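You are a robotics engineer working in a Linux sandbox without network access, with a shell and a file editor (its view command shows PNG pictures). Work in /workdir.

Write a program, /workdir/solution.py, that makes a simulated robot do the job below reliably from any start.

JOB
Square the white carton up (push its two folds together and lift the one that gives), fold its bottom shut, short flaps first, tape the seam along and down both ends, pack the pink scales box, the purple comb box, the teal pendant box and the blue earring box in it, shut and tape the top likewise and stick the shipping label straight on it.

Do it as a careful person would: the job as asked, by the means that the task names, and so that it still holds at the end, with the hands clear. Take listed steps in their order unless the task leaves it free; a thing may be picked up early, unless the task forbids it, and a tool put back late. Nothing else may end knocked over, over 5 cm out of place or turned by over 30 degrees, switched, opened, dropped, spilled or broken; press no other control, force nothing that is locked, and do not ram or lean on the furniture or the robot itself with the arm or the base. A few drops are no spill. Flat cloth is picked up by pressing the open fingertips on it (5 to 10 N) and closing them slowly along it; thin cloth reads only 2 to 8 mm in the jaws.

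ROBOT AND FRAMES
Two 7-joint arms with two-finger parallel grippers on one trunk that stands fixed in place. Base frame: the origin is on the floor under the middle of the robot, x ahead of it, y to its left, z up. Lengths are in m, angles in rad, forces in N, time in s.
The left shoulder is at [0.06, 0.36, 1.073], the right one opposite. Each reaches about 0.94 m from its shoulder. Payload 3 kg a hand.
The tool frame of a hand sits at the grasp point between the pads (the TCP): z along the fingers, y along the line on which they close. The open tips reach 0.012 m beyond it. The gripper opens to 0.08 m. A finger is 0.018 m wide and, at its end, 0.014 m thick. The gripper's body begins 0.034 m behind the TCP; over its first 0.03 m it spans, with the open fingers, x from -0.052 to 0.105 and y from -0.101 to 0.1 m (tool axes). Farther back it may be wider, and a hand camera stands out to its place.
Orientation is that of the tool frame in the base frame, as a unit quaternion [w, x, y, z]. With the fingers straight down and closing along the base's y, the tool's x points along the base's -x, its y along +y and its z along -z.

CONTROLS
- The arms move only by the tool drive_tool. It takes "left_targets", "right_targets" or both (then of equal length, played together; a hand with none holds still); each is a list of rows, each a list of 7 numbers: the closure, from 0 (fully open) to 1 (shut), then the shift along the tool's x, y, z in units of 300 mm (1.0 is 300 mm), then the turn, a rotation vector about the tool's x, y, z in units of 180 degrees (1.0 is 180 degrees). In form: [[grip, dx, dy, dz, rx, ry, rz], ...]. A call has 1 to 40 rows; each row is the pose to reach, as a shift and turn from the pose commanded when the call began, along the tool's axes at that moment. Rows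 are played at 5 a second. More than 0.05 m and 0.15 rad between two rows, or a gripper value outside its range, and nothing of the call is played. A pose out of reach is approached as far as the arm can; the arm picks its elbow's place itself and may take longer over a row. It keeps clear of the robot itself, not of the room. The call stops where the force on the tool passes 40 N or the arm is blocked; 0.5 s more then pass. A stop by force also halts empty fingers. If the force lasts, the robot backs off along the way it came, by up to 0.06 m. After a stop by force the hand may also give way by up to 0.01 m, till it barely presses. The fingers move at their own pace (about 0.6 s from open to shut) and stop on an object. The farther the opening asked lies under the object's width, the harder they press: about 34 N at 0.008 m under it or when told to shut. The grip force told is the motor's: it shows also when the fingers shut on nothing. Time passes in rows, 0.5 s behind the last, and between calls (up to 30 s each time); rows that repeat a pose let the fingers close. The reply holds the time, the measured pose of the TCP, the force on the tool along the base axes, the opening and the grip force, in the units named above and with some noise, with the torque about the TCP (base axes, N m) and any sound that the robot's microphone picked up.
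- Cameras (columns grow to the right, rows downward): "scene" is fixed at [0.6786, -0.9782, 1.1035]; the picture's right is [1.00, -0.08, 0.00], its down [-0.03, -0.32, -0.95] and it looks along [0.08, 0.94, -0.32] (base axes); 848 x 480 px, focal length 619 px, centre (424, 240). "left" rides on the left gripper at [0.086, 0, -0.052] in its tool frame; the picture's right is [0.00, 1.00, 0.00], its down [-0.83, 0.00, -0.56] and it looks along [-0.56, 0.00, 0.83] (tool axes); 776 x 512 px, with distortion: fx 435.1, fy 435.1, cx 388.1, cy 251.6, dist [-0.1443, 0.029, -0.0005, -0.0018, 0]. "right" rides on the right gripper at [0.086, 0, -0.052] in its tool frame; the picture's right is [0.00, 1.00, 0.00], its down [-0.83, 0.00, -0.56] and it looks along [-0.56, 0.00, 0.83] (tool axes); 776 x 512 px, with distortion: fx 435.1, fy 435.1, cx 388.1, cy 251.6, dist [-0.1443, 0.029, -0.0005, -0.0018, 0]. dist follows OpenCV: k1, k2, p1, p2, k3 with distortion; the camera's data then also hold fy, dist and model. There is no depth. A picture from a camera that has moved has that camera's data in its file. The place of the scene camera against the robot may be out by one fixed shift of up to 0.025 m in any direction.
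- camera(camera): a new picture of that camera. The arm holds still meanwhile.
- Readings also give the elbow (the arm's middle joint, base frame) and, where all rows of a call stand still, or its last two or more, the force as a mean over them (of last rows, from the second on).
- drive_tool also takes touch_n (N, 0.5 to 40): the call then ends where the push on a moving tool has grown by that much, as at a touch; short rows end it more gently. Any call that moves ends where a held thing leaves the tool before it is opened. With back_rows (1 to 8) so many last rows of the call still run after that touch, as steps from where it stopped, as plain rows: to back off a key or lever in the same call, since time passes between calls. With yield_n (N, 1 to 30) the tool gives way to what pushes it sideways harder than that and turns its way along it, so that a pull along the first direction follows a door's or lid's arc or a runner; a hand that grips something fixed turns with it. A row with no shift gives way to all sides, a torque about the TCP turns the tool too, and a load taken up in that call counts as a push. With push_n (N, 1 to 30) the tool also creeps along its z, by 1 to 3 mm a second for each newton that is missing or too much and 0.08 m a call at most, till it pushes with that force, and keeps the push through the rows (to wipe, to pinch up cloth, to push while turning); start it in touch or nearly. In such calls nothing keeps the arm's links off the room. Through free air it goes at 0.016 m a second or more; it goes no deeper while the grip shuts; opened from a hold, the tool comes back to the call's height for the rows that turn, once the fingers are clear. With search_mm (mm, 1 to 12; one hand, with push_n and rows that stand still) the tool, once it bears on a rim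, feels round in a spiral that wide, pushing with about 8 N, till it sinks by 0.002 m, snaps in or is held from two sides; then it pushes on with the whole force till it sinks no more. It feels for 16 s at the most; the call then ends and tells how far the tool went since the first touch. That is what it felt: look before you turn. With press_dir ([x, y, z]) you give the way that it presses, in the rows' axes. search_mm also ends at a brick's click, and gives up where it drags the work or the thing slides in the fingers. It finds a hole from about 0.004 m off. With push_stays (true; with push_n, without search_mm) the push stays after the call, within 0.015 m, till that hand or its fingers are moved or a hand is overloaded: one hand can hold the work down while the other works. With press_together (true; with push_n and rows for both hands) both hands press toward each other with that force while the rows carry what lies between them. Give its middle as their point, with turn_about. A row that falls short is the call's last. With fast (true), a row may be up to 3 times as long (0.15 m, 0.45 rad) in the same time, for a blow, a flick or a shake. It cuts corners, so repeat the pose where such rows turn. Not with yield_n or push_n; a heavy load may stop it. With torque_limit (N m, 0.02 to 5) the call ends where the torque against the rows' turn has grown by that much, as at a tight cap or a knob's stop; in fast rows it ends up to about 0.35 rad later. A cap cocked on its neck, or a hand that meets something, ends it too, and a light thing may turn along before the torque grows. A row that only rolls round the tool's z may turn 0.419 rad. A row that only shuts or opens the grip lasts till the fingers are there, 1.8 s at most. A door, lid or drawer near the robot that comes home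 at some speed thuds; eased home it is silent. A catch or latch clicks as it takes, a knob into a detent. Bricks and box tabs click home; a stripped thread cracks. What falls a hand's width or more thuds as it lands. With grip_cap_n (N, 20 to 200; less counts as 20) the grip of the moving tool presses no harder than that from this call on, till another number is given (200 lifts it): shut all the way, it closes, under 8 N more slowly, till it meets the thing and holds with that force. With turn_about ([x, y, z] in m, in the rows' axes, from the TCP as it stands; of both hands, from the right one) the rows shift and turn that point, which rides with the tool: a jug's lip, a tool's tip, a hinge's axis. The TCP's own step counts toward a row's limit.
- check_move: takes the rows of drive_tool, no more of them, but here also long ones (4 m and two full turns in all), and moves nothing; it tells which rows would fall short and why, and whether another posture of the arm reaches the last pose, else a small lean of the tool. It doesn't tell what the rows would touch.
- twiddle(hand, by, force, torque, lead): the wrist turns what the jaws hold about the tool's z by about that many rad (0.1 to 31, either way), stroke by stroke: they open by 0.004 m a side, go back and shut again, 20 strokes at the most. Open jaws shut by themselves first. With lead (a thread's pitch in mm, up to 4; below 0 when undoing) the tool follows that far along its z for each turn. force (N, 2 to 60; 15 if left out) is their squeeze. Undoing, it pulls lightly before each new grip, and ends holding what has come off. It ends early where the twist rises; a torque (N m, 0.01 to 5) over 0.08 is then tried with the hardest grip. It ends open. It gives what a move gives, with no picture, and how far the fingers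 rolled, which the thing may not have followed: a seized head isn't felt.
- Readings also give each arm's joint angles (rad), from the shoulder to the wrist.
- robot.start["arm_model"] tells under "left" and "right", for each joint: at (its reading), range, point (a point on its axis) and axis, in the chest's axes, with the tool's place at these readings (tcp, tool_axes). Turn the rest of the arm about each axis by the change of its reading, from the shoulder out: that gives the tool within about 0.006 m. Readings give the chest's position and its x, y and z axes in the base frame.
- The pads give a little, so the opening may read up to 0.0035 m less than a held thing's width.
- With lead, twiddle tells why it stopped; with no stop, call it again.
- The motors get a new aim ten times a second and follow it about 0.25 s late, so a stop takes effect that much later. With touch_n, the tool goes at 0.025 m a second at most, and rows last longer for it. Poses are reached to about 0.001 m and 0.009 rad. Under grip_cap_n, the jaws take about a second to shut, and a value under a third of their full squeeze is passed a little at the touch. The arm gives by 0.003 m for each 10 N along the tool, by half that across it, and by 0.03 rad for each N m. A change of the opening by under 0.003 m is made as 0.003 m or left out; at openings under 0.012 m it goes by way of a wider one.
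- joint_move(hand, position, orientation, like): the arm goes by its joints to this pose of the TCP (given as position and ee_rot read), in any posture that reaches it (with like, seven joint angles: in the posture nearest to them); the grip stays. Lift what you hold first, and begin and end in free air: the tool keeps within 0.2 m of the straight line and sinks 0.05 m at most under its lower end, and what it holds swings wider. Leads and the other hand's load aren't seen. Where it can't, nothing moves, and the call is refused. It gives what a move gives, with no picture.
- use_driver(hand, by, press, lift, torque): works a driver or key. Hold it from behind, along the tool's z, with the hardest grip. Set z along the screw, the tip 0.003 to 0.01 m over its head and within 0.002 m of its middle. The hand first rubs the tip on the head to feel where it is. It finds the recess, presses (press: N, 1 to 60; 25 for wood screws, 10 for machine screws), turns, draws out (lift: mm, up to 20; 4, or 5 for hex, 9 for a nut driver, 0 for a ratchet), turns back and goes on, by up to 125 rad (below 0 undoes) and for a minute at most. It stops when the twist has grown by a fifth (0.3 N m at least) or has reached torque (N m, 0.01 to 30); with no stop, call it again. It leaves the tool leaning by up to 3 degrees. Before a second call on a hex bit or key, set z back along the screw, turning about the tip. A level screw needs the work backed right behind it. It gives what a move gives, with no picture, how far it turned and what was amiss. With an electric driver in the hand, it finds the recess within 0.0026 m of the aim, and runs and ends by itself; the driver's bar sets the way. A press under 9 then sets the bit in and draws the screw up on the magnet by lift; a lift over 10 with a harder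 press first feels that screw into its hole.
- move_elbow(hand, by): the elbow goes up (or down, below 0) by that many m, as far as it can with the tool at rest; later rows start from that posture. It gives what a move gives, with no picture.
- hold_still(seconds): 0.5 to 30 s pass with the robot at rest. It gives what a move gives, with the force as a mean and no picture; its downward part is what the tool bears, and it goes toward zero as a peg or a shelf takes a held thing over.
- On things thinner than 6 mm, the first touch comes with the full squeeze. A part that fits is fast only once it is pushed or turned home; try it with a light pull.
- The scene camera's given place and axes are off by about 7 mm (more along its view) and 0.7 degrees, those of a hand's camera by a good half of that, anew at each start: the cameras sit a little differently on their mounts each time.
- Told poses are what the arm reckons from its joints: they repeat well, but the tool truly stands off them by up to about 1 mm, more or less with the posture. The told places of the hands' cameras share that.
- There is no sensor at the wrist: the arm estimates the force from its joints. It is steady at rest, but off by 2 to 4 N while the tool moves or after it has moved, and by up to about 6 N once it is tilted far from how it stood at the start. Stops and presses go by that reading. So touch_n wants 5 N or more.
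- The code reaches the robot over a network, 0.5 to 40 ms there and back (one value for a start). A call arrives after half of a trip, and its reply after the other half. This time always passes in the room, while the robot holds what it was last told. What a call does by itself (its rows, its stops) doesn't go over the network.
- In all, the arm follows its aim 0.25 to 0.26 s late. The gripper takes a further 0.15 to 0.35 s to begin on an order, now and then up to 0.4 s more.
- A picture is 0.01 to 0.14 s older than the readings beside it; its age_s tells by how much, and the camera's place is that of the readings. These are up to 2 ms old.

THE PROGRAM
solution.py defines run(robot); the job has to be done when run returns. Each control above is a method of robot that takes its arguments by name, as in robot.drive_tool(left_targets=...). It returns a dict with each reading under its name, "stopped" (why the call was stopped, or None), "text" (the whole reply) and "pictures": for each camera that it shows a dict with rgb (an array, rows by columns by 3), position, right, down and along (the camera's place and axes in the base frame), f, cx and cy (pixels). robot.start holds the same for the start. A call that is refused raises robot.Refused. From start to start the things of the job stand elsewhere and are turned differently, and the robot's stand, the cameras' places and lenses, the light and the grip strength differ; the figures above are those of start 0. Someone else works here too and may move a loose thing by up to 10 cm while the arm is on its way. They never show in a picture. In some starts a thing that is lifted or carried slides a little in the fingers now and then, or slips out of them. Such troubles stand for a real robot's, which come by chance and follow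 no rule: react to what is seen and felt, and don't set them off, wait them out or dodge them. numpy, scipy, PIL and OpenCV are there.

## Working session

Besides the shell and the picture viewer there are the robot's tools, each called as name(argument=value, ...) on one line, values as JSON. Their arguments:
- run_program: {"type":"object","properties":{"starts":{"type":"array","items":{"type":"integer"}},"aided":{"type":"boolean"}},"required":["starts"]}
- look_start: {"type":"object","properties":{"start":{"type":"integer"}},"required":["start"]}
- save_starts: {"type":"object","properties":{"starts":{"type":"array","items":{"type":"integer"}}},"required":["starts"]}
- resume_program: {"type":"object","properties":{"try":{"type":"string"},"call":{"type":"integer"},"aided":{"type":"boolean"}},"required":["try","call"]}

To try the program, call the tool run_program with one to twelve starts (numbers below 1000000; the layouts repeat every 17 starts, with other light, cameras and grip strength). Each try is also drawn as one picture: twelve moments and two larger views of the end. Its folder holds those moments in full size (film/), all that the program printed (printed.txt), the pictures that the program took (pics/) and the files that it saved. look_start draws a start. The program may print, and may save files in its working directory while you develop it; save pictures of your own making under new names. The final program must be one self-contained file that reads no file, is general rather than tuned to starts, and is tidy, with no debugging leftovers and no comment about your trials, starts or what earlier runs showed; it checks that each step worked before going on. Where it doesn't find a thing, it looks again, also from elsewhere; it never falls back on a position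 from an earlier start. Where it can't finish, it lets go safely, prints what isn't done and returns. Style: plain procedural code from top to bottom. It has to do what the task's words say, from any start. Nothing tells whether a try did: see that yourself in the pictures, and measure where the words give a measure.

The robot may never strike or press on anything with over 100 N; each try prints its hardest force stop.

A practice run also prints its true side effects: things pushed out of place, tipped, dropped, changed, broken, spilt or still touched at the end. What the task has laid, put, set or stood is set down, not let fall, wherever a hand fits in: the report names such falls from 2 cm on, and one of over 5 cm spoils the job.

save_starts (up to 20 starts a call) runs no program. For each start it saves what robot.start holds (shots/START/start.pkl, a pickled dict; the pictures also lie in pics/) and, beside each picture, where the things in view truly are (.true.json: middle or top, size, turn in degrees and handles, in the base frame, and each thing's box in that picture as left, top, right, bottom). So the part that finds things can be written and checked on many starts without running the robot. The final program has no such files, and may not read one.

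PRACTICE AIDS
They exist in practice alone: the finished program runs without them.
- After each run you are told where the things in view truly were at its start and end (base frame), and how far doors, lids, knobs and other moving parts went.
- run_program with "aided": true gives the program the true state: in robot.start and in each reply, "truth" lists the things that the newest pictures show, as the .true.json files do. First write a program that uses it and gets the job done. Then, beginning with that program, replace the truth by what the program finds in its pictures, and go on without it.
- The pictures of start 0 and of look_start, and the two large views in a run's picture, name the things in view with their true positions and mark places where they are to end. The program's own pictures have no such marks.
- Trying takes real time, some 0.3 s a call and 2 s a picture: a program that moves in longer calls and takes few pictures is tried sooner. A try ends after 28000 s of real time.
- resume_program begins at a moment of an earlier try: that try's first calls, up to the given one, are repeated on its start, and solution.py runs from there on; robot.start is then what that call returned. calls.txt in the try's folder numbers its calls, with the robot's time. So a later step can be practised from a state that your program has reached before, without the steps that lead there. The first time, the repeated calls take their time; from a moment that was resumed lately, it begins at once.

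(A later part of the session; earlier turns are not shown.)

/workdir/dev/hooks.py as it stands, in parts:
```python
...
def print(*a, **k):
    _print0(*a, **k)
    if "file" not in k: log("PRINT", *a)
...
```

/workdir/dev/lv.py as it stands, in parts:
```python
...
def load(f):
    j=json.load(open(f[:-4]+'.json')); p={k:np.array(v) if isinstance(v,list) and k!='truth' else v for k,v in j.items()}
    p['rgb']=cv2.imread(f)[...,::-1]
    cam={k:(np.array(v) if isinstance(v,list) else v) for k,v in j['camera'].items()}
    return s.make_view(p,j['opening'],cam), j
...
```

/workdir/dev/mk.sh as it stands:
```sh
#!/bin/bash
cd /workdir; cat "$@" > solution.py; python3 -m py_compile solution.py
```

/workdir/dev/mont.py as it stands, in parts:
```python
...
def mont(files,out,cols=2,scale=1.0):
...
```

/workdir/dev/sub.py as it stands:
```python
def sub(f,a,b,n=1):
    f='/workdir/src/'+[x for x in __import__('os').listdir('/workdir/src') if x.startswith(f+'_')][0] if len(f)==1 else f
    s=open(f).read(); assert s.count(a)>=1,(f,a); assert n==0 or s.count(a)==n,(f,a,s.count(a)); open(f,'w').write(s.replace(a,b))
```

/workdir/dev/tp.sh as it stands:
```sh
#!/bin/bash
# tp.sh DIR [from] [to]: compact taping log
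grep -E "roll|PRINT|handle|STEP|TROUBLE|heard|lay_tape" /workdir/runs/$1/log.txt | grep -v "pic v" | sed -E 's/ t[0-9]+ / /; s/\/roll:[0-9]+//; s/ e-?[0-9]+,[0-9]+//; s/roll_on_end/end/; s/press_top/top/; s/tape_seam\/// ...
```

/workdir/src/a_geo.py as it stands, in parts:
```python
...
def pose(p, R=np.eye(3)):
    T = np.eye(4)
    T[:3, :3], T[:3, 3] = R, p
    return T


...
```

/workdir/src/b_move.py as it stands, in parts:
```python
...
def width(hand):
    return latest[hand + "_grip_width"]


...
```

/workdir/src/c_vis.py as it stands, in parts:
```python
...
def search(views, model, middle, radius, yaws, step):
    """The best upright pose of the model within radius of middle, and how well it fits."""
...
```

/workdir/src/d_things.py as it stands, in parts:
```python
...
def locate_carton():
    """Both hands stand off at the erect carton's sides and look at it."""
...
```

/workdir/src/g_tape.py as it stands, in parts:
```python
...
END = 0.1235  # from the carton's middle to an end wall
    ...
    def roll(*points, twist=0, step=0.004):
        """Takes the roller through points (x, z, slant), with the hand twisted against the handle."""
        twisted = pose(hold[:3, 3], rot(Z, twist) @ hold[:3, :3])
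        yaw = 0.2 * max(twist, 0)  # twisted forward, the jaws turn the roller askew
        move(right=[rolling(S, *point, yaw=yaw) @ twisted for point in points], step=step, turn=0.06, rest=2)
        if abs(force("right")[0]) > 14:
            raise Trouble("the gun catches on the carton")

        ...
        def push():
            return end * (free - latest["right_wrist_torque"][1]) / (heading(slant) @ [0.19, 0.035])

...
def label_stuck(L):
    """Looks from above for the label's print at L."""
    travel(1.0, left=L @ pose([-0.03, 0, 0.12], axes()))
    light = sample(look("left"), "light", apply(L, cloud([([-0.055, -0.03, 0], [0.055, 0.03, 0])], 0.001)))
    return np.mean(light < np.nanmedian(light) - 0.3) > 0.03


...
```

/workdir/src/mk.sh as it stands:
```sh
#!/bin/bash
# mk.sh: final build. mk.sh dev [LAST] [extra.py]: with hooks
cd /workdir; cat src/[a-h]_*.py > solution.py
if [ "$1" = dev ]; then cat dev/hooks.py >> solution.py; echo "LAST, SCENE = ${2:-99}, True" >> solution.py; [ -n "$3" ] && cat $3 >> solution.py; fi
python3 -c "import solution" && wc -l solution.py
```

View /workdir/runs/089_start53/film.png

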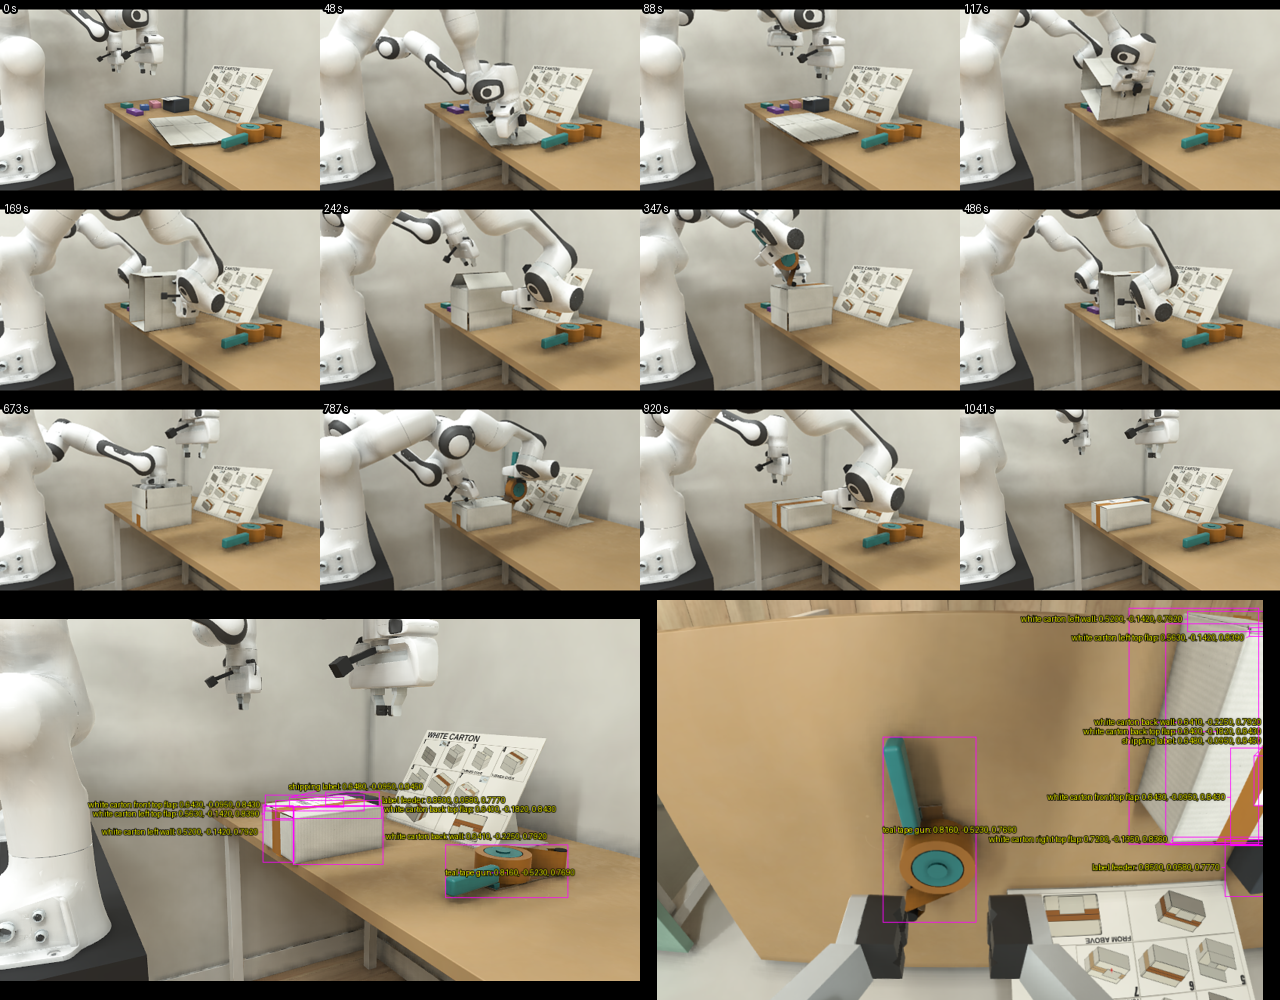

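```bash
cd /workdir && ls runs/089_start53 runs/089_start53/film runs/089_start53/pics | head -80; cp solution.py dev/fallback_089.py
```

```text
runs/089_start53:
calls.txt
film
film.png
pics
printed.txt
solution.py

runs/089_start53/film:
00_0s.png
01_48s.png
02_88s.png
03_117s.png
04_169s.png
05_242s.png
06_347s.png
07_486s.png
08_673s.png
09_787s.png
10_920s.png
11_1041s.png

runs/089_start53/pics:
000_left.json
000_left.png
000_right.json
000_right.png
000_scene.json
000_scene.png
002_left.json
002_left.png
003_right.json
003_right.png
005_left.json
005_left.png
006_right.json
006_right.png
010_left.json
010_left.png
018_left.json
018_left.png
032_left.json
032_left.png
033_right.json
033_right.png
046_left.json
046_left.png
047_right.json
047_right.png
053_left.json
053_left.png
054_right.json
054_right.png
089_left.json
089_left.png
090_right.json
090_right.png
094_left.json
094_left.png
095_right.json
095_right.png
111_left.json
111_left.png
112_right.json
112_right.png
132_left.json
132_left.png
133_right.json
133_right.png
141_right.json
141_right.png
145_right.json
145_right.png
147_right.json
147_right.png
150_right.json
150_right.png
155_right.json
155_right.png
157_right.json
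```

```bash
cd /workdir && cat dev/mont.py; for s in 53 54 55; do ls runs/089_start$s/pics/*.png | tail -12 | xargs -n1 basename | tr '\n' ' '; echo; done; head -5 runs/089_start53/calls.txt; cat /tmp/st.py
```

```text
import sys,os
from PIL import Image, ImageDraw
def mont(files,out,cols=2,scale=1.0):
    ims=[Image.open(f).convert('RGB') for f in files]
    w=max(i.size[0] for i in ims); h=max(i.size[1] for i in ims)
    w,h=int(w*scale),int(h*scale)
    rows=(len(ims)+cols-1)//cols
    M=Image.new('RGB',(w*cols,h*rows))
    for k,im in enumerate(ims):
        if 'FLIP' in os.environ and 'scene' not in files[k]: im=im.rotate(180)
        im=im.resize((int(im.size[0]*scale),int(im.size[1]*scale)),Image.LANCZOS)
        ImageDraw.Draw(im).text((4,4),files[k].split('/')[-1],fill=(255,0,0))
        M.paste(im,((k%cols)*w,(k//cols)*h))
    M.save(out,quality=90)
if __name__=='__main__':
    mont(sys.argv[3:],'/workdir/dev/m.jpg',int(sys.argv[1]),float(sys.argv[2]))
454_right.png 456_right.png 466_left.png 467_right.png 471_left.png 477_right.png 483_left.png 484_right.png 487_left.png 489_left.png 498_left.png 520_left.png 
456_right.png 458_right.png 470_left.png 471_right.png 473_left.png 477_right.png 483_left.png 484_right.png 487_left.png 489_left.png 498_left.png 521_left.png 
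447_right.png 449_right.png 459_left.png 460_right.png 464_left.png 470_right.png 476_left.png 477_right.png 480_left.png 482_left.png 491_left.png 514_left.png 
1 2.2 s drive_tool
2 2.2 s camera
3 2.3 s camera
4 4.4 s drive_tool
5 4.5 s camera
import sys, json, glob, numpy as np, cv2
sys.path.insert(0,'/workdir')
import solution as s
def load(f):
    j=json.load(open(f[:-4]+'.json')); p={k:np.array(v) if isinstance(v,list) and k!='truth' else v for k,v in j.items()}
    p['rgb']=cv2.imread(f)[...,::-1]
    cam={k:(np.array(v) if isinstance(v,list) else v) for k,v in j['camera'].items()}
    return s.make_view(p,j['opening'],cam), j
fs=sorted(glob.glob(sys.argv[1]+'/v*seam_taped.png'))
for n,(a,b) in enumerate(zip(fs[::2],fs[1::2])):
    (va,j),(vb,_)=load(a),load(b)
    S=s.raised(np.array(j['things']['carton']),0.0535); views=[va,vb]
    seam = s.apply(S, s.cloud([([-0.11, -0.006, 0], [0.11, 0.006, 0])]))
    laps = [s.apply(S, s.cloud([([end * s.END, -0.006, -0.04], [end * s.END, 0.006, -0.01])])) for end in (-1, 1)]
    tape = [np.fmax(*(s.sample(view, "brown", seam) for view in views)), *map(s.sample, views, ["brown"] * 2, laps)]
    print(a,[round(float(np.mean(p>0.3)),2) for p in tape])
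    if len(sys.argv)>2:
      for f,v,l in ((a,va,laps[0]),(b,vb,laps[1])):
        im=cv2.imread(f)
        for u,w in zip(*s.project(v,np.r_[seam,l])):
            if np.isfinite(u): cv2.circle(im,(int(u),int(w)),2,(0,0,255),-1)
        cv2.imwrite('/tmp/st_%s'%f.split('/')[-1],im)
```

```bash
cd /workdir && cat > dev/fin.sh <<'E'
#!/bin/bash
# fin.sh RUN: for each start: top-seam near/far views and the label view
fs=()
for d in /workdir/runs/$1_*; do l=($(ls $d/pics/*.png)); n=${#l[@]}; fs+=(${l[n-8]} ${l[n-7]} ${l[n-1]}); done
python3 /workdir/dev/mont.py ${2:-3} ${3:-0.55} "${fs[@]}"
E
chmod +x dev/fin.sh; dev/fin.sh 089
```

```text
(no output)
```

View /workdir/dev/m.jpg

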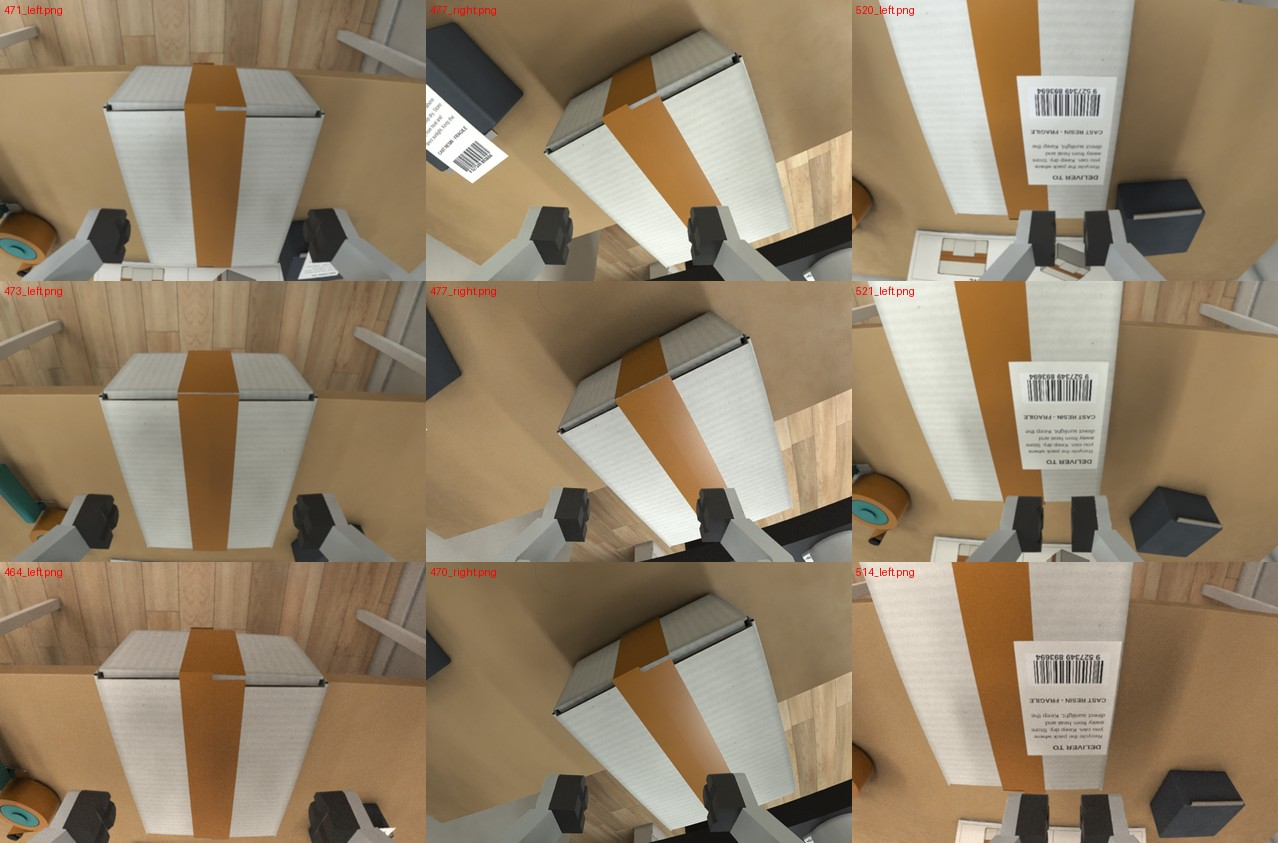

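```bash
cd /workdir && cat > dev/lab.py <<'E'
import glob,json,numpy as np,sys
for d in sorted(glob.glob('runs/08[3-9]_*')+glob.glob('runs/09*')+glob.glob('runs/1*')):
    fs=glob.glob(d+'/v*label_stuck.json')
    if not fs: continue
    j=json.load(open(fs[-1])); T={t['name']:t for t in j['truth'] or []}
    l=T.get('shipping label'); f=T.get('white carton front top flap') ; b=T.get('white carton back top flap')
    if not(l and f and b): print(d,'missing'); continue
    c=(np.array(f['centre'])+b['centre'])/2; yaw=np.radians(T['white carton']['yaw']) if 'white carton' in T else 0
    R=np.array([[np.cos(yaw),np.sin(yaw)],[-np.sin(yaw),np.cos(yaw)]])
    K=np.array(j['things']['carton'])
    print(d,'label-seam',(R@(np.array(l['centre'])-c)[:2]*1000).round(1),'K-seam',((K[:2,3]-c[:2])*1000).round(1),'flap',(R@(np.array(f['centre'])-c)[:2]*1000).round(1),'yaw',l['yaw'],round(np.degrees(yaw),1), round(np.degrees(np.arctan2(K[1,0],K[0,0])),1))
E
python3 dev/lab.py
```

```text
runs/083_start11 label-seam [ 3.8 44.4] K-seam [ 3.5 -1.5] flap [ 2.8 43.5] yaw -89.0 1.0 1.4
runs/083_start14 label-seam [ 6.8 45.4] K-seam [ 4.8 -0.2] flap [ 2.8 43.5] yaw -89.0 1.0 0.9
runs/083_start16 label-seam [ 8.5 43.7] K-seam [5.9 0.8] flap [ 2.5 43.9] yaw -88.0 2.0 2.0
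runs/083_start3 label-seam [ 3.5 42.5] K-seam [ 1.4 -1.5] flap [ 2.5 43.5] yaw -90.0 0.0 0.2
runs/083_start5 label-seam [ 5.1 44.4] K-seam [ 4.7 -1.2] flap [ 3.  43.4] yaw -88.0 2.0 1.4
runs/084_start0 label-seam [ 6.  42.5] K-seam [ 4.  -1.2] flap [ 1.  43.5] yaw -90.0 0.0 0.3
runs/084_start2 label-seam [ 8.8 45.4] K-seam [5.2 2.4] flap [ 2.8 43.5] yaw -89.0 1.0 0.7
runs/084_start25 label-seam [ 6.2 42.9] K-seam [ 4.2 -1.1] flap [ 2.3 44. ] yaw -89.0 1.0 0.6
runs/084_start6 label-seam [ 7.7 41.4] K-seam [ 5.1 -1.9] flap [ 2.8 43.5] yaw -89.0 1.0 1.4
runs/084_start8 label-seam [ 4.8 45.9] K-seam [3.6 1.1] flap [ 2.8 44. ] yaw -88.0 1.0 0.9
runs/084_start9 label-seam [ 8.  44.2] K-seam [6.7 2. ] flap [ 3.  43.4] yaw -88.0 2.0 2.1
runs/085_start15 label-seam [ 3.3 45.4] K-seam [ 3.  -1.5] flap [ 3.3 43.4] yaw -89.0 1.0 1.1
runs/085_start20 label-seam [ 3.5 42.9] K-seam [ 2.6 -0.8] flap [ 2.5 43.9] yaw -88.0 2.0 2.2
runs/085_start38 label-seam [ 3.1 45.4] K-seam [ 1.6 -0.1] flap [ 2.  43.5] yaw -87.0 2.0 2.3
runs/085_start39 label-seam [ 9.7 41.8] K-seam [ 5.1 -1.1] flap [ 2.8 44. ] yaw -88.0 1.0 1.7
runs/085_start40 label-seam [ 9.  43.2] K-seam [4.9 2.1] flap [ 3.  43.4] yaw -87.0 2.0 2.0
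runs/085_start41 label-seam [ 4.2 41.4] K-seam [ 1.5 -2.2] flap [ 1.3 43.5] yaw -89.0 1.0 0.9
runs/086_start37 label-seam [ 4.  43.4] K-seam [ 3.2 -1.6] flap [ 3.  43.4] yaw -88.0 2.0 1.8
runs/086_start42 label-seam [ 3.7 41.9] K-seam [ 3.5 -2.2] flap [ 1.8 44. ] yaw -89.0 1.0 1.1
runs/086_start46 label-seam [ 7.  44.5] K-seam [ 3.1 -1.2] flap [ 1.  43.5] yaw -90.0 0.0 0.4
runs/086_start48 label-seam [ 0.8 46.5] K-seam [-0.3  0.9] flap [ 2.8 43.5] yaw -88.0 1.0 1.5
runs/087_start43 label-seam [ 6.8 43.4] K-seam [5. 2.] flap [ 0.8 43.5] yaw -89.0 1.0 1.1
runs/087_start45 label-seam [ 3.7 42.4] K-seam [2.9 0.1] flap [ 0.8 43.5] yaw -89.0 1.0 1.6
runs/087_start47 label-seam [ 7.6 44.8] K-seam [4.  0.3] flap [ 2.5 43.9] yaw -88.0 2.0 1.6
runs/087_start49 label-seam [ 4.3 43.9] K-seam [ 2.3 -0. ] flap [ 3.3 43.9] yaw -90.0 1.0 1.1
runs/087_start50 label-seam [ 6.5 42.3] K-seam [ 5.4 -2.1] flap [ 2.5 43.4] yaw -88.0 2.0 2.3
runs/087_start51 label-seam [ 5.5 41.8] K-seam [ 4.2 -0.5] flap [ 3.5 43.9] yaw -89.0 2.0 1.6
runs/087_start52 label-seam [ 7.2 42.4] K-seam [ 4.  -1.6] flap [ 1.3 43.5] yaw -89.0 1.0 0.8
```

```bash
cd /workdir; python3 - <<'E'
import glob,re
for d in sorted(glob.glob('runs/07[5-9]_*')+glob.glob('runs/08*')):
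    try: L=open(d+'/log.txt').read().split('\n')
    except: continue
    for i,l in enumerate(L):
        if 'left the tool' in l or 'held thing' in l and 'PRINT' not in l:
            if re.search(r'stow_box|pick_box',l): continue
            g=[re.search(r'gun\[[^;]*',m).group(0) for m in L[i+1:i+14] if 'gun[' in m]
            print(d[5:],l[:95],'|',g[-1:] )
E
```

```text
075_start8 130 t262 return_gun/withdraw_gun:1011 r[722, -427, 946] F[1, 0, 0] T0.19 w0.0 e-43,126 stopped  | ['gun[.696 -.362 .769] y138.0 t0']
076_start8 28 t269 roll:1341 r[818, -146, 1117] F[1, 1, -1] T0.26 w0.0 e-37,124 heard: snap, thud stopped  | []
082_start10 145 t311 return_gun/withdraw_gun:1026 r[722, -426, 947] F[-2, -2, 0] T0.01 w0.0 e-44,126 stoppe | ['gun[.633 -.377 .769] y-55.0 t0']
082_start3 310 t658 return_gun/withdraw_gun:1025 r[412, -322, 1051] F[0, 1, 2] T-0.03 w0.0 e-38,140 heard: | []
082_start8 157 t335 return_gun/put_gun_back:983 r[725, -524, 799] F[0, 1, 1] T0.05 w0.0 e-56,120 stopped i | ['gun[.778 -.534 .769] y-44.0 t0']
082_start8 210 t445 tape_seam/bring_gun:1016 r[717, -430, 839] F[0, -1, -1] T0.08 w0.0 e-54,122 stopped in | ['gun[.736 -.478 .769] y-83.0 t0']
082_start8 579 t1215 return_gun/withdraw_gun:1025 r[826, -330, 1110] F[-1, 2, 0] T0.29 w0.0 e-51,111 heard | ['gun[.951 -.379 .789] y114.0 t90']
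083_start16 148 t322 return_gun/withdraw_gun:1031 r[720, -426, 898] F[0, -1, 0] T0.35 w0.0 e-37,127 stopped | ['gun[.668 -.421 .769] y-77.0 t0']
083_start5 96 t217 tape_seam/bring_gun:1018 r[721, -425, 916] F[-1, 0, -1] T-0.01 w0.0 e-40,127 stopped in | ['gun[.708 -.435 .769] y-79.0 t0']
083_start8 98 t217 tape_seam/bring_gun:1018 r[718, -429, 855] F[0, -1, 0] T0.05 w0.0 e-37,128 stopped in r | ['gun[.708 -.463 .769] y-70.0 t0']
084_start20 381 t795 tape_seam/bring_gun:1028 r[717, -430, 834] F[-3, -1, 1] T-0.45 w0.0 e-34,126 stopped i | ['gun[.732 -.483 .769] y-77.0 t0']
084_start9 420 t888 return_gun/withdraw_gun:1041 r[715, -433, 822] F[0, 0, 1] T-0.07 w0.0 e-35,127 stopped | ['gun[.716 -.459 .769] y-70.0 t0']
085_start38 155 t336 return_gun/put_gun_back:997 r[763, -503, 800] F[-2, 1, -1] T-0.13 w0.0 e-37,122 stoppe | ['gun[.808 -.502 .769] y-10.0 t0']
086_start47 206 t446 tape_seam/bring_gun:1032 r[719, -428, 862] F[-1, -2, -1] T0.02 w0.0 e-38,127 stopped i | ['gun[.714 -.456 .769] y-82.0 t0']
086_start47 263 t567 tape_seam/bring_gun:1032 r[811, -176, 982] F[0, -1, -3] T0.24 w0.0 e-41,117 stopped in | ['gun[.833 -.164 .769] y-92.0 t0']
087_start51 180 t394 tape_seam/bring_gun:1035 r[718, -429, 850] F[-1, -1, -2] T-0.15 w0.0 e-43,127 stopped  | ['gun[.726 -.467 .769] y-80.0 t0']
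087_start51 288 t614 return_gun/withdraw_gun:1050 r[722, -427, 940] F[0, 0, -2] T-0.15 w0.0 e-53,124 stoppe | ['gun[.674 -.411 .769] y-48.0 t0']
087_start51 568 t1210 tape_seam/bring_gun:1035 r[716, -433, 823] F[-4, 0, -3] T-0.51 w0.0 e-49,125 stopped  | ['gun[.74 -.478 .769] y-80.0 t0']
087_start51 623 t1330 tape_seam/bring_gun:1035 r[723, -428, 953] F[-2, 0, -1] T-0.41 w0.0 e-58,119 stopped  | ['gun[.63 -.393 .769] y-36.0 t0']
```

```bash
cd /workdir && dev/tp.sh 087_start47 108 175; cat dev/x_near.py
```

```text
113 lay_tape r[844,-144,1063] F[-1,0,-6] T0.18 w22.0
114 lay_tape/settle:177 r[845,-144,1064] F[0,-2,-6] T0.25 w22.0
115 end r[837,-144,1065] F[0,-1,-7] T0.23 w22.0
116 end r[835,-144,1065] F[0,-2,-6] T0.27 w22.0
117 end r[834,-144,1064] F[2,-1,-6] T0.26 w22.0
118 end r[831,-144,1064] F[3,-1,-7] T-0.16 w22.0
119 end r[832,-144,1065] F[2,-1,-7] T-0.23 w22.0
120 end r[832,-144,1065] F[3,-1,-7] T-0.31 w22.5
121 end r[833,-144,1065] F[2,-2,-6] T-0.38 w23.0
122 end r[832,-144,1065] F[2,1,-6] T-0.39 w23.5
123 end r[832,-144,1064] F[2,-1,-7] T-0.40 w24.0
124 end r[832,-144,1065] F[2,-2,-6] T-0.42 w24.5
125 end r[832,-145,1065] F[3,0,-7] T-0.42 w25.0
126 end r[833,-144,1064] F[3,-3,-6] T-0.51 w25.5
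127 end r[833,-145,1065] F[3,-1,-6] T-0.40 w26.0
128 end r[833,-145,1065] F[3,-1,-6] T-0.34 w26.7
129 end r[832,-145,1065] F[4,-1,-6] T-0.51 w27.2
130 end r[833,-145,1076] F[3,-1,-7] T-0.55 w27.5 rip
131 end r[833,-145,1088] F[3,-1,-8] T-0.48 w28.0 rip
132 end r[833,-145,1100] F[4,-1,-7] T-0.52 w28.0
133 end r[833,-145,1113] F[3,-1,-8] T-0.45 w28.3 rip
134 lay_tape r[738,-145,1152] F[0,-1,-6] T0.49 w22.0
135 top r[738,-145,1150] F[1,0,-6] T0.44 w22.0
136 top r[737,-145,1148] F[0,-1,-4] T0.32 w22.0
137 top r[737,-145,1147] F[0,-1,-4] T0.27 w22.0
138 top r[738,-145,1147] F[-1,-2,3] T0.32 w22.0 rip
139 lay_tape r[697,-146,1146] F[2,-2,2] T-0.04 w22.0 rip,rip
140 lay_tape:1106 l[578,21,995] F[-1,1,-1] T-0.19 w63.5
141 lay_tape/grip:169 l[578,21,995] F[-1,1,-1] T-0.18 w79.5
142 lay_tape:1108 l[644,-76,955] F[1,2,1] T0.04 w79.5
143 lay_tape:1109 l[645,-76,943] F[-2,3,12] T0.00 w79.5
144 top r[557,-147,1126] F[0,-2,-2] T0.18 w22.0 rip,rip,rip
145 top r[557,-147,1125] F[-1,-2,1] T-0.27 w22.0
146 top r[476,-148,1112] F[0,-1,-1] T-0.17 w22.0 rip,rip,rip
147 lay_tape r[397,-149,1099] F[0,-1,-1] T-0.03 w22.0 rip,rip,rip
148 lay_tape r[355,-149,1058] F[-1,-2,-5] T0.59 w22.0
149 end r[358,-150,1057] F[-1,0,-9] T0.49 w22.0
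150 end r[360,-149,1057] F[-3,-2,-6] T0.74 w22.0
151 end r[362,-150,1057] F[-3,1,-7] T0.78 w22.5
152 end r[365,-149,1057] F[-4,-2,-7] T0.77 w22.7
153 end r[366,-149,1057] F[-3,-1,-6] T0.73 w23.0
154 end r[369,-149,1057] F[-2,-1,-6] T0.76 w23.2
155 end r[370,-150,1057] F[-4,-1,-7] T0.86 w23.5
156 end r[370,-150,1057] F[-3,-1,-7] T0.73 w23.5
157 end r[370,-150,1057] F[-3,0,-7] T0.73 w24.3
158 end r[370,-152,1056] F[-3,-1,-6] T0.91 w24.8
159 end r[371,-152,1057] F[-3,-1,-7] T0.89 w25.3
160 end r[370,-152,1057] F[-3,-1,-6] T0.79 w26.0
161 end r[370,-153,1057] F[-3,-1,-7] T0.78 w26.5
162 end r[371,-154,1057] F[-4,-1,-6] T0.93 w27.2
163 end r[370,-154,1057] F[-5,-1,-7] T1.06 w27.8
164 end r[370,-155,1057] F[-3,-1,-7] T1.07 w28.5
165 end r[370,-156,1057] F[-5,-2,-7] T1.20 w29.3
166 end r[370,-156,1046] F[-4,-2,-6] T0.99 w29.5
167 end r[370,-157,1045] F[-5,-1,-7] T1.12 w30.0
168 end r[370,-157,1035] F[-5,-2,-6] T1.10 w30.5
169 end r[370,-157,1024] F[-5,-2,-6] T1.02 w30.7
170 end r[370,-158,1013] F[-5,-2,-6] T1.18 w31.0
171 lay_tape r[399,-155,1039] F[-11,-2,-4] T1.10 w31.0
172 lay_tape r[413,-155,1050] F[-14,-2,-1] T1.18 w31.5
173 lay_tape r[425,-153,1058] F[-16,-2,5] T1.22 w32.3
PRINT Laying the gun down,because the gun catches on the carton.
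def run(robot):
    latest.update(robot.start, robot=robot)
    for hand in HANDS: aims[hand], jaws[hand] = tool(hand), 0.08
    jaws["right"] = 0
    snap("scene", "a")
    print(tool("right").round(4).tolist(), width("right"), [t for t in latest["truth"] if "gun" in t["name"] or t["name"] in ("white carton", "white carton back wall")])
    move(left=[raised(aims["left"], 0.03), pose([0.6, 0.1, 1.0], axes(-90, -35))])
    move(left=pose([0.50, 0.02, 0.93], axes(90, 56 + 34)))
    snap("left", "b")
```

```bash
cd /workdir && python3 dev/near.py 'runs/087_*' 'runs/086_*' 'runs/085_start37' | cut -c1-190; ls runs/088*
```

```text
085_start37 171 n 19 x 362 367 z 1057 T0 -0.14 dT 0.56 0.54 0.69 0.67 0.64 Fx 0 -5 w 28.6 rip 0000 gunyaw -5.0 cut [] 190
086_start37 153 n 19 x 358 364 z 1053 T0 -0.26 dT 0.70 0.79 0.61 0.67 0.67 Fx -2 -4 w 28.6 rip 11010 gunyaw -2.0 cut ['172'] 172
086_start37 403 n 19 x 360 365 z 970 T0 -0.16 dT 0.59 0.71 0.68 0.63 0.69 Fx 1 -3 w 28.6 rip 11011 gunyaw -2.0 cut ['423'] 422
086_start42 151 n 12 x 368 373 z 1052 T0 0.99 dT 0.52 0.57 0.44 0.61 0.61 Fx 0 -6 w 23.5 rip 1100100 gunyaw -1.0 cut ['164'] 163
086_start42 397 n 11 x 364 370 z 970 T0 0.75 dT 0.76 0.57 0.62 0.76 0.65 Fx -1 -6 w 22.5 rip 11011 gunyaw 0.0 cut ['409'] 408
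086_start43 136 n 14 x 367 371 z 1053 T0 0.00 dT 0.72 0.68 0.86 0.92 0.78 Fx 1 -7 w 24.4 rip 11000010 gunyaw 1.0 cut ['151'] 150
086_start45 171 n 9 x 369 372 z 1050 T0 0.26 dT 0.74 0.66 0.68 0.74 0.69 Fx 1 -5 w 22.0 rip 10110 gunyaw 0.0 cut ['181'] 180
086_start46 152 n 17 x 364 368 z 1056 T0 0.39 dT 0.59 0.64 0.65 0.81 0.75 Fx -3 -8 w 27.0 rip 11010 gunyaw 0.0 cut ['170'] 169
086_start46 417 n 17 x 357 364 z 973 T0 0.33 dT 0.61 0.59 0.75 0.72 0.73 Fx -3 -7 w 26.6 rip 110011 gunyaw -2.0 cut ['435'] 434
086_start47 143 n 20 x 358 365 z 1055 T0 0.48 dT 0.58 0.66 0.72 0.56 0.70 Fx -1 -5 w 30.0 rip 0000 gunyaw -4.0 cut ['163'] 163
086_start48 152 n 18 x 364 371 z 1054 T0 0.21 dT 0.74 0.86 0.75 0.77 0.87 Fx -3 -8 w 27.0 rip 110010 gunyaw -1.0 cut ['171'] 170
086_start48 400 n 20 x 359 365 z 968 T0 0.24 dT 0.77 0.47 0.67 0.87 0.89 Fx -3 -10 w 28.1 rip 110101 gunyaw -2.0 cut ['421'] 420
087_start43 223 n 12 x 367 372 z 1052 T0 0.00 dT 0.64 0.77 0.66 0.61 0.73 Fx 0 -6 w 23.1 rip 1100100 gunyaw 2.0 cut ['236'] 235
087_start43 472 n 11 x 365 369 z 966 T0 0.04 dT 0.62 0.60 0.70 0.65 0.73 Fx 1 -6 w 23.0 rip 11011 gunyaw 2.0 cut ['484'] 483
087_start44 195 n 7 x 368 367 z 1051 T0 0.31 dT 0.53 0.42 0.41 0.64 0.69 Fx -4 -8 w 22.1 rip 1010 gunyaw 2.0 cut ['203'] 202
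087_start45 165 n 10 x 367 371 z 1049 T0 0.37 dT 0.65 0.74 0.76 0.63 0.67 Fx 1 -7 w 22.0 rip 11010 gunyaw 2.0 cut ['176'] 175
087_start45 437 n 9 x 367 370 z 965 T0 0.25 dT 0.61 0.66 0.75 0.79 0.80 Fx 1 -6 w 22.0 rip 11011 gunyaw 0.0 cut ['447'] 446
087_start47 149 n 22 x 358 370 z 1057 T0 0.49 dT 0.71 0.63 0.61 0.53 0.69 Fx -1 -5 w 31.0 rip 00000 gunyaw -2.0 cut [] 171
087_start47 258 n 21 x 360 371 z 1055 T0 0.70 dT 0.43 0.45 0.44 0.54 0.34 Fx -3 -4 w 30.7 rip 0000 gunyaw 0.0 cut ['279'] 279
087_start47 381 n 17 x 360 362 z 1055 T0 0.60 dT 0.54 0.44 0.51 0.46 0.48 Fx -1 -4 w 29.3 rip 10100 gunyaw -1.0 cut ['398'] 398
087_start47 666 n 21 x 353 363 z 974 T0 0.52 dT 0.52 0.70 0.55 0.69 0.59 Fx -2 -5 w 30.0 rip 0000 gunyaw -1.0 cut [] 687
087_start47 788 n 22 x 356 368 z 975 T0 0.49 dT 0.74 0.60 0.83 0.66 0.68 Fx -1 -5 w 30.5 rip 00000 gunyaw -2.0 cut [] 810
087_start47 897 n 19 x 361 368 z 976 T0 0.64 dT 0.55 0.47 0.52 0.54 0.41 Fx -1 -4 w 29.0 rip 000000 gunyaw -2.0 cut [] 916
087_start47 1002 n 18 x 367 370 z 970 T0 0.61 dT 0.58 0.51 0.59 0.50 0.53 Fx -2 -6 w 29.5 rip 10111 gunyaw 1.0 cut ['1021'] 1020
087_start49 163 n 15 x 364 370 z 1052 T0 0.34 dT 0.94 0.89 0.81 0.84 0.83 Fx 0 -5 w 25.2 rip 11010 gunyaw 4.0 cut ['179'] 178
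087_start49 399 n 12 x 358 363 z 969 T0 0.51 dT 0.64 0.62 0.63 0.62 0.70 Fx 0 -5 w 23.6 rip 11011 gunyaw 2.0 cut ['412'] 411
087_start50 144 n 9 x 371 374 z 1050 T0 -0.52 dT 0.79 0.65 0.74 1.00 0.99 Fx -2 -8 w 22.3 rip 11010 gunyaw 2.0 cut ['154'] 153
087_start50 401 n 10 x 366 371 z 967 T0 -0.25 dT 0.67 0.72 0.63 0.73 0.77 Fx -1 -8 w 22.3 rip 11011 gunyaw 1.0 cut ['412'] 411
087_start51 273 n 8 x 370 370 z 1049 T0 0.36 dT 0.30 0.34 0.28 0.43 0.49 Fx -3 -11 w 22.4 rip 110010 gunyaw 3.0 cut ['282'] 281
087_start51 719 n 10 x 369 371 z 966 T0 -0.01 dT 0.75 0.86 0.83 0.69 0.80 Fx -2 -9 w 22.8 rip 11011 gunyaw 1.0 cut ['730'] 729
087_start52 295 n 16 x 366 368 z 1050 T0 0.13 dT 0.63 0.70 0.56 0.59 0.66 Fx 1 -3 w 27.6 rip 1101000 gunyaw 3.0 cut ['312'] 311
087_start52 768 n 19 x 361 366 z 969 T0 0.35 dT 0.56 0.45 0.43 0.59 0.54 Fx 1 -4 w 28.8 rip 00100000110 gunyaw 1.0 cut ['788'] 787
calls.txt
ck.pkl
film
film.png
log.txt
pics
printed.txt
solution.py
v001_scene_a.json
v001_scene_a.png
v002_left_b.json
v002_left_b.png
```

```bash
cd /workdir && PYTHONPATH=dev python3 - <<'E'
from sub import sub
sub('g', "for x in end * (END + np.arange(0.014, 0, -0.002)):", "for x in end * (END + np.arange(0.014, 0.007, -0.002)):")
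sub('g', """            for twist in np.arange(twist + 0.5, 32, 1.5):
                roll((x, z, slant), twist=-end * twist)
                if twist > 15 or push() > 4.3:
                    break
""", """            for twist in np.arange(twist + 0.5, 32, 1.5):
                roll((x, z, slant), twist=-end * twist)
                if push() > 4.8 or width("right") > 0.031 or twist > 22:
                    break
""")
sub('g', "L = locate_carton() @ pose([0, 0.0445, 0.0535])", "L = locate_carton() @ pose([0, 0.0435, 0.0535])")
E
src/mk.sh dev
```

```text
1372 solution.py
```

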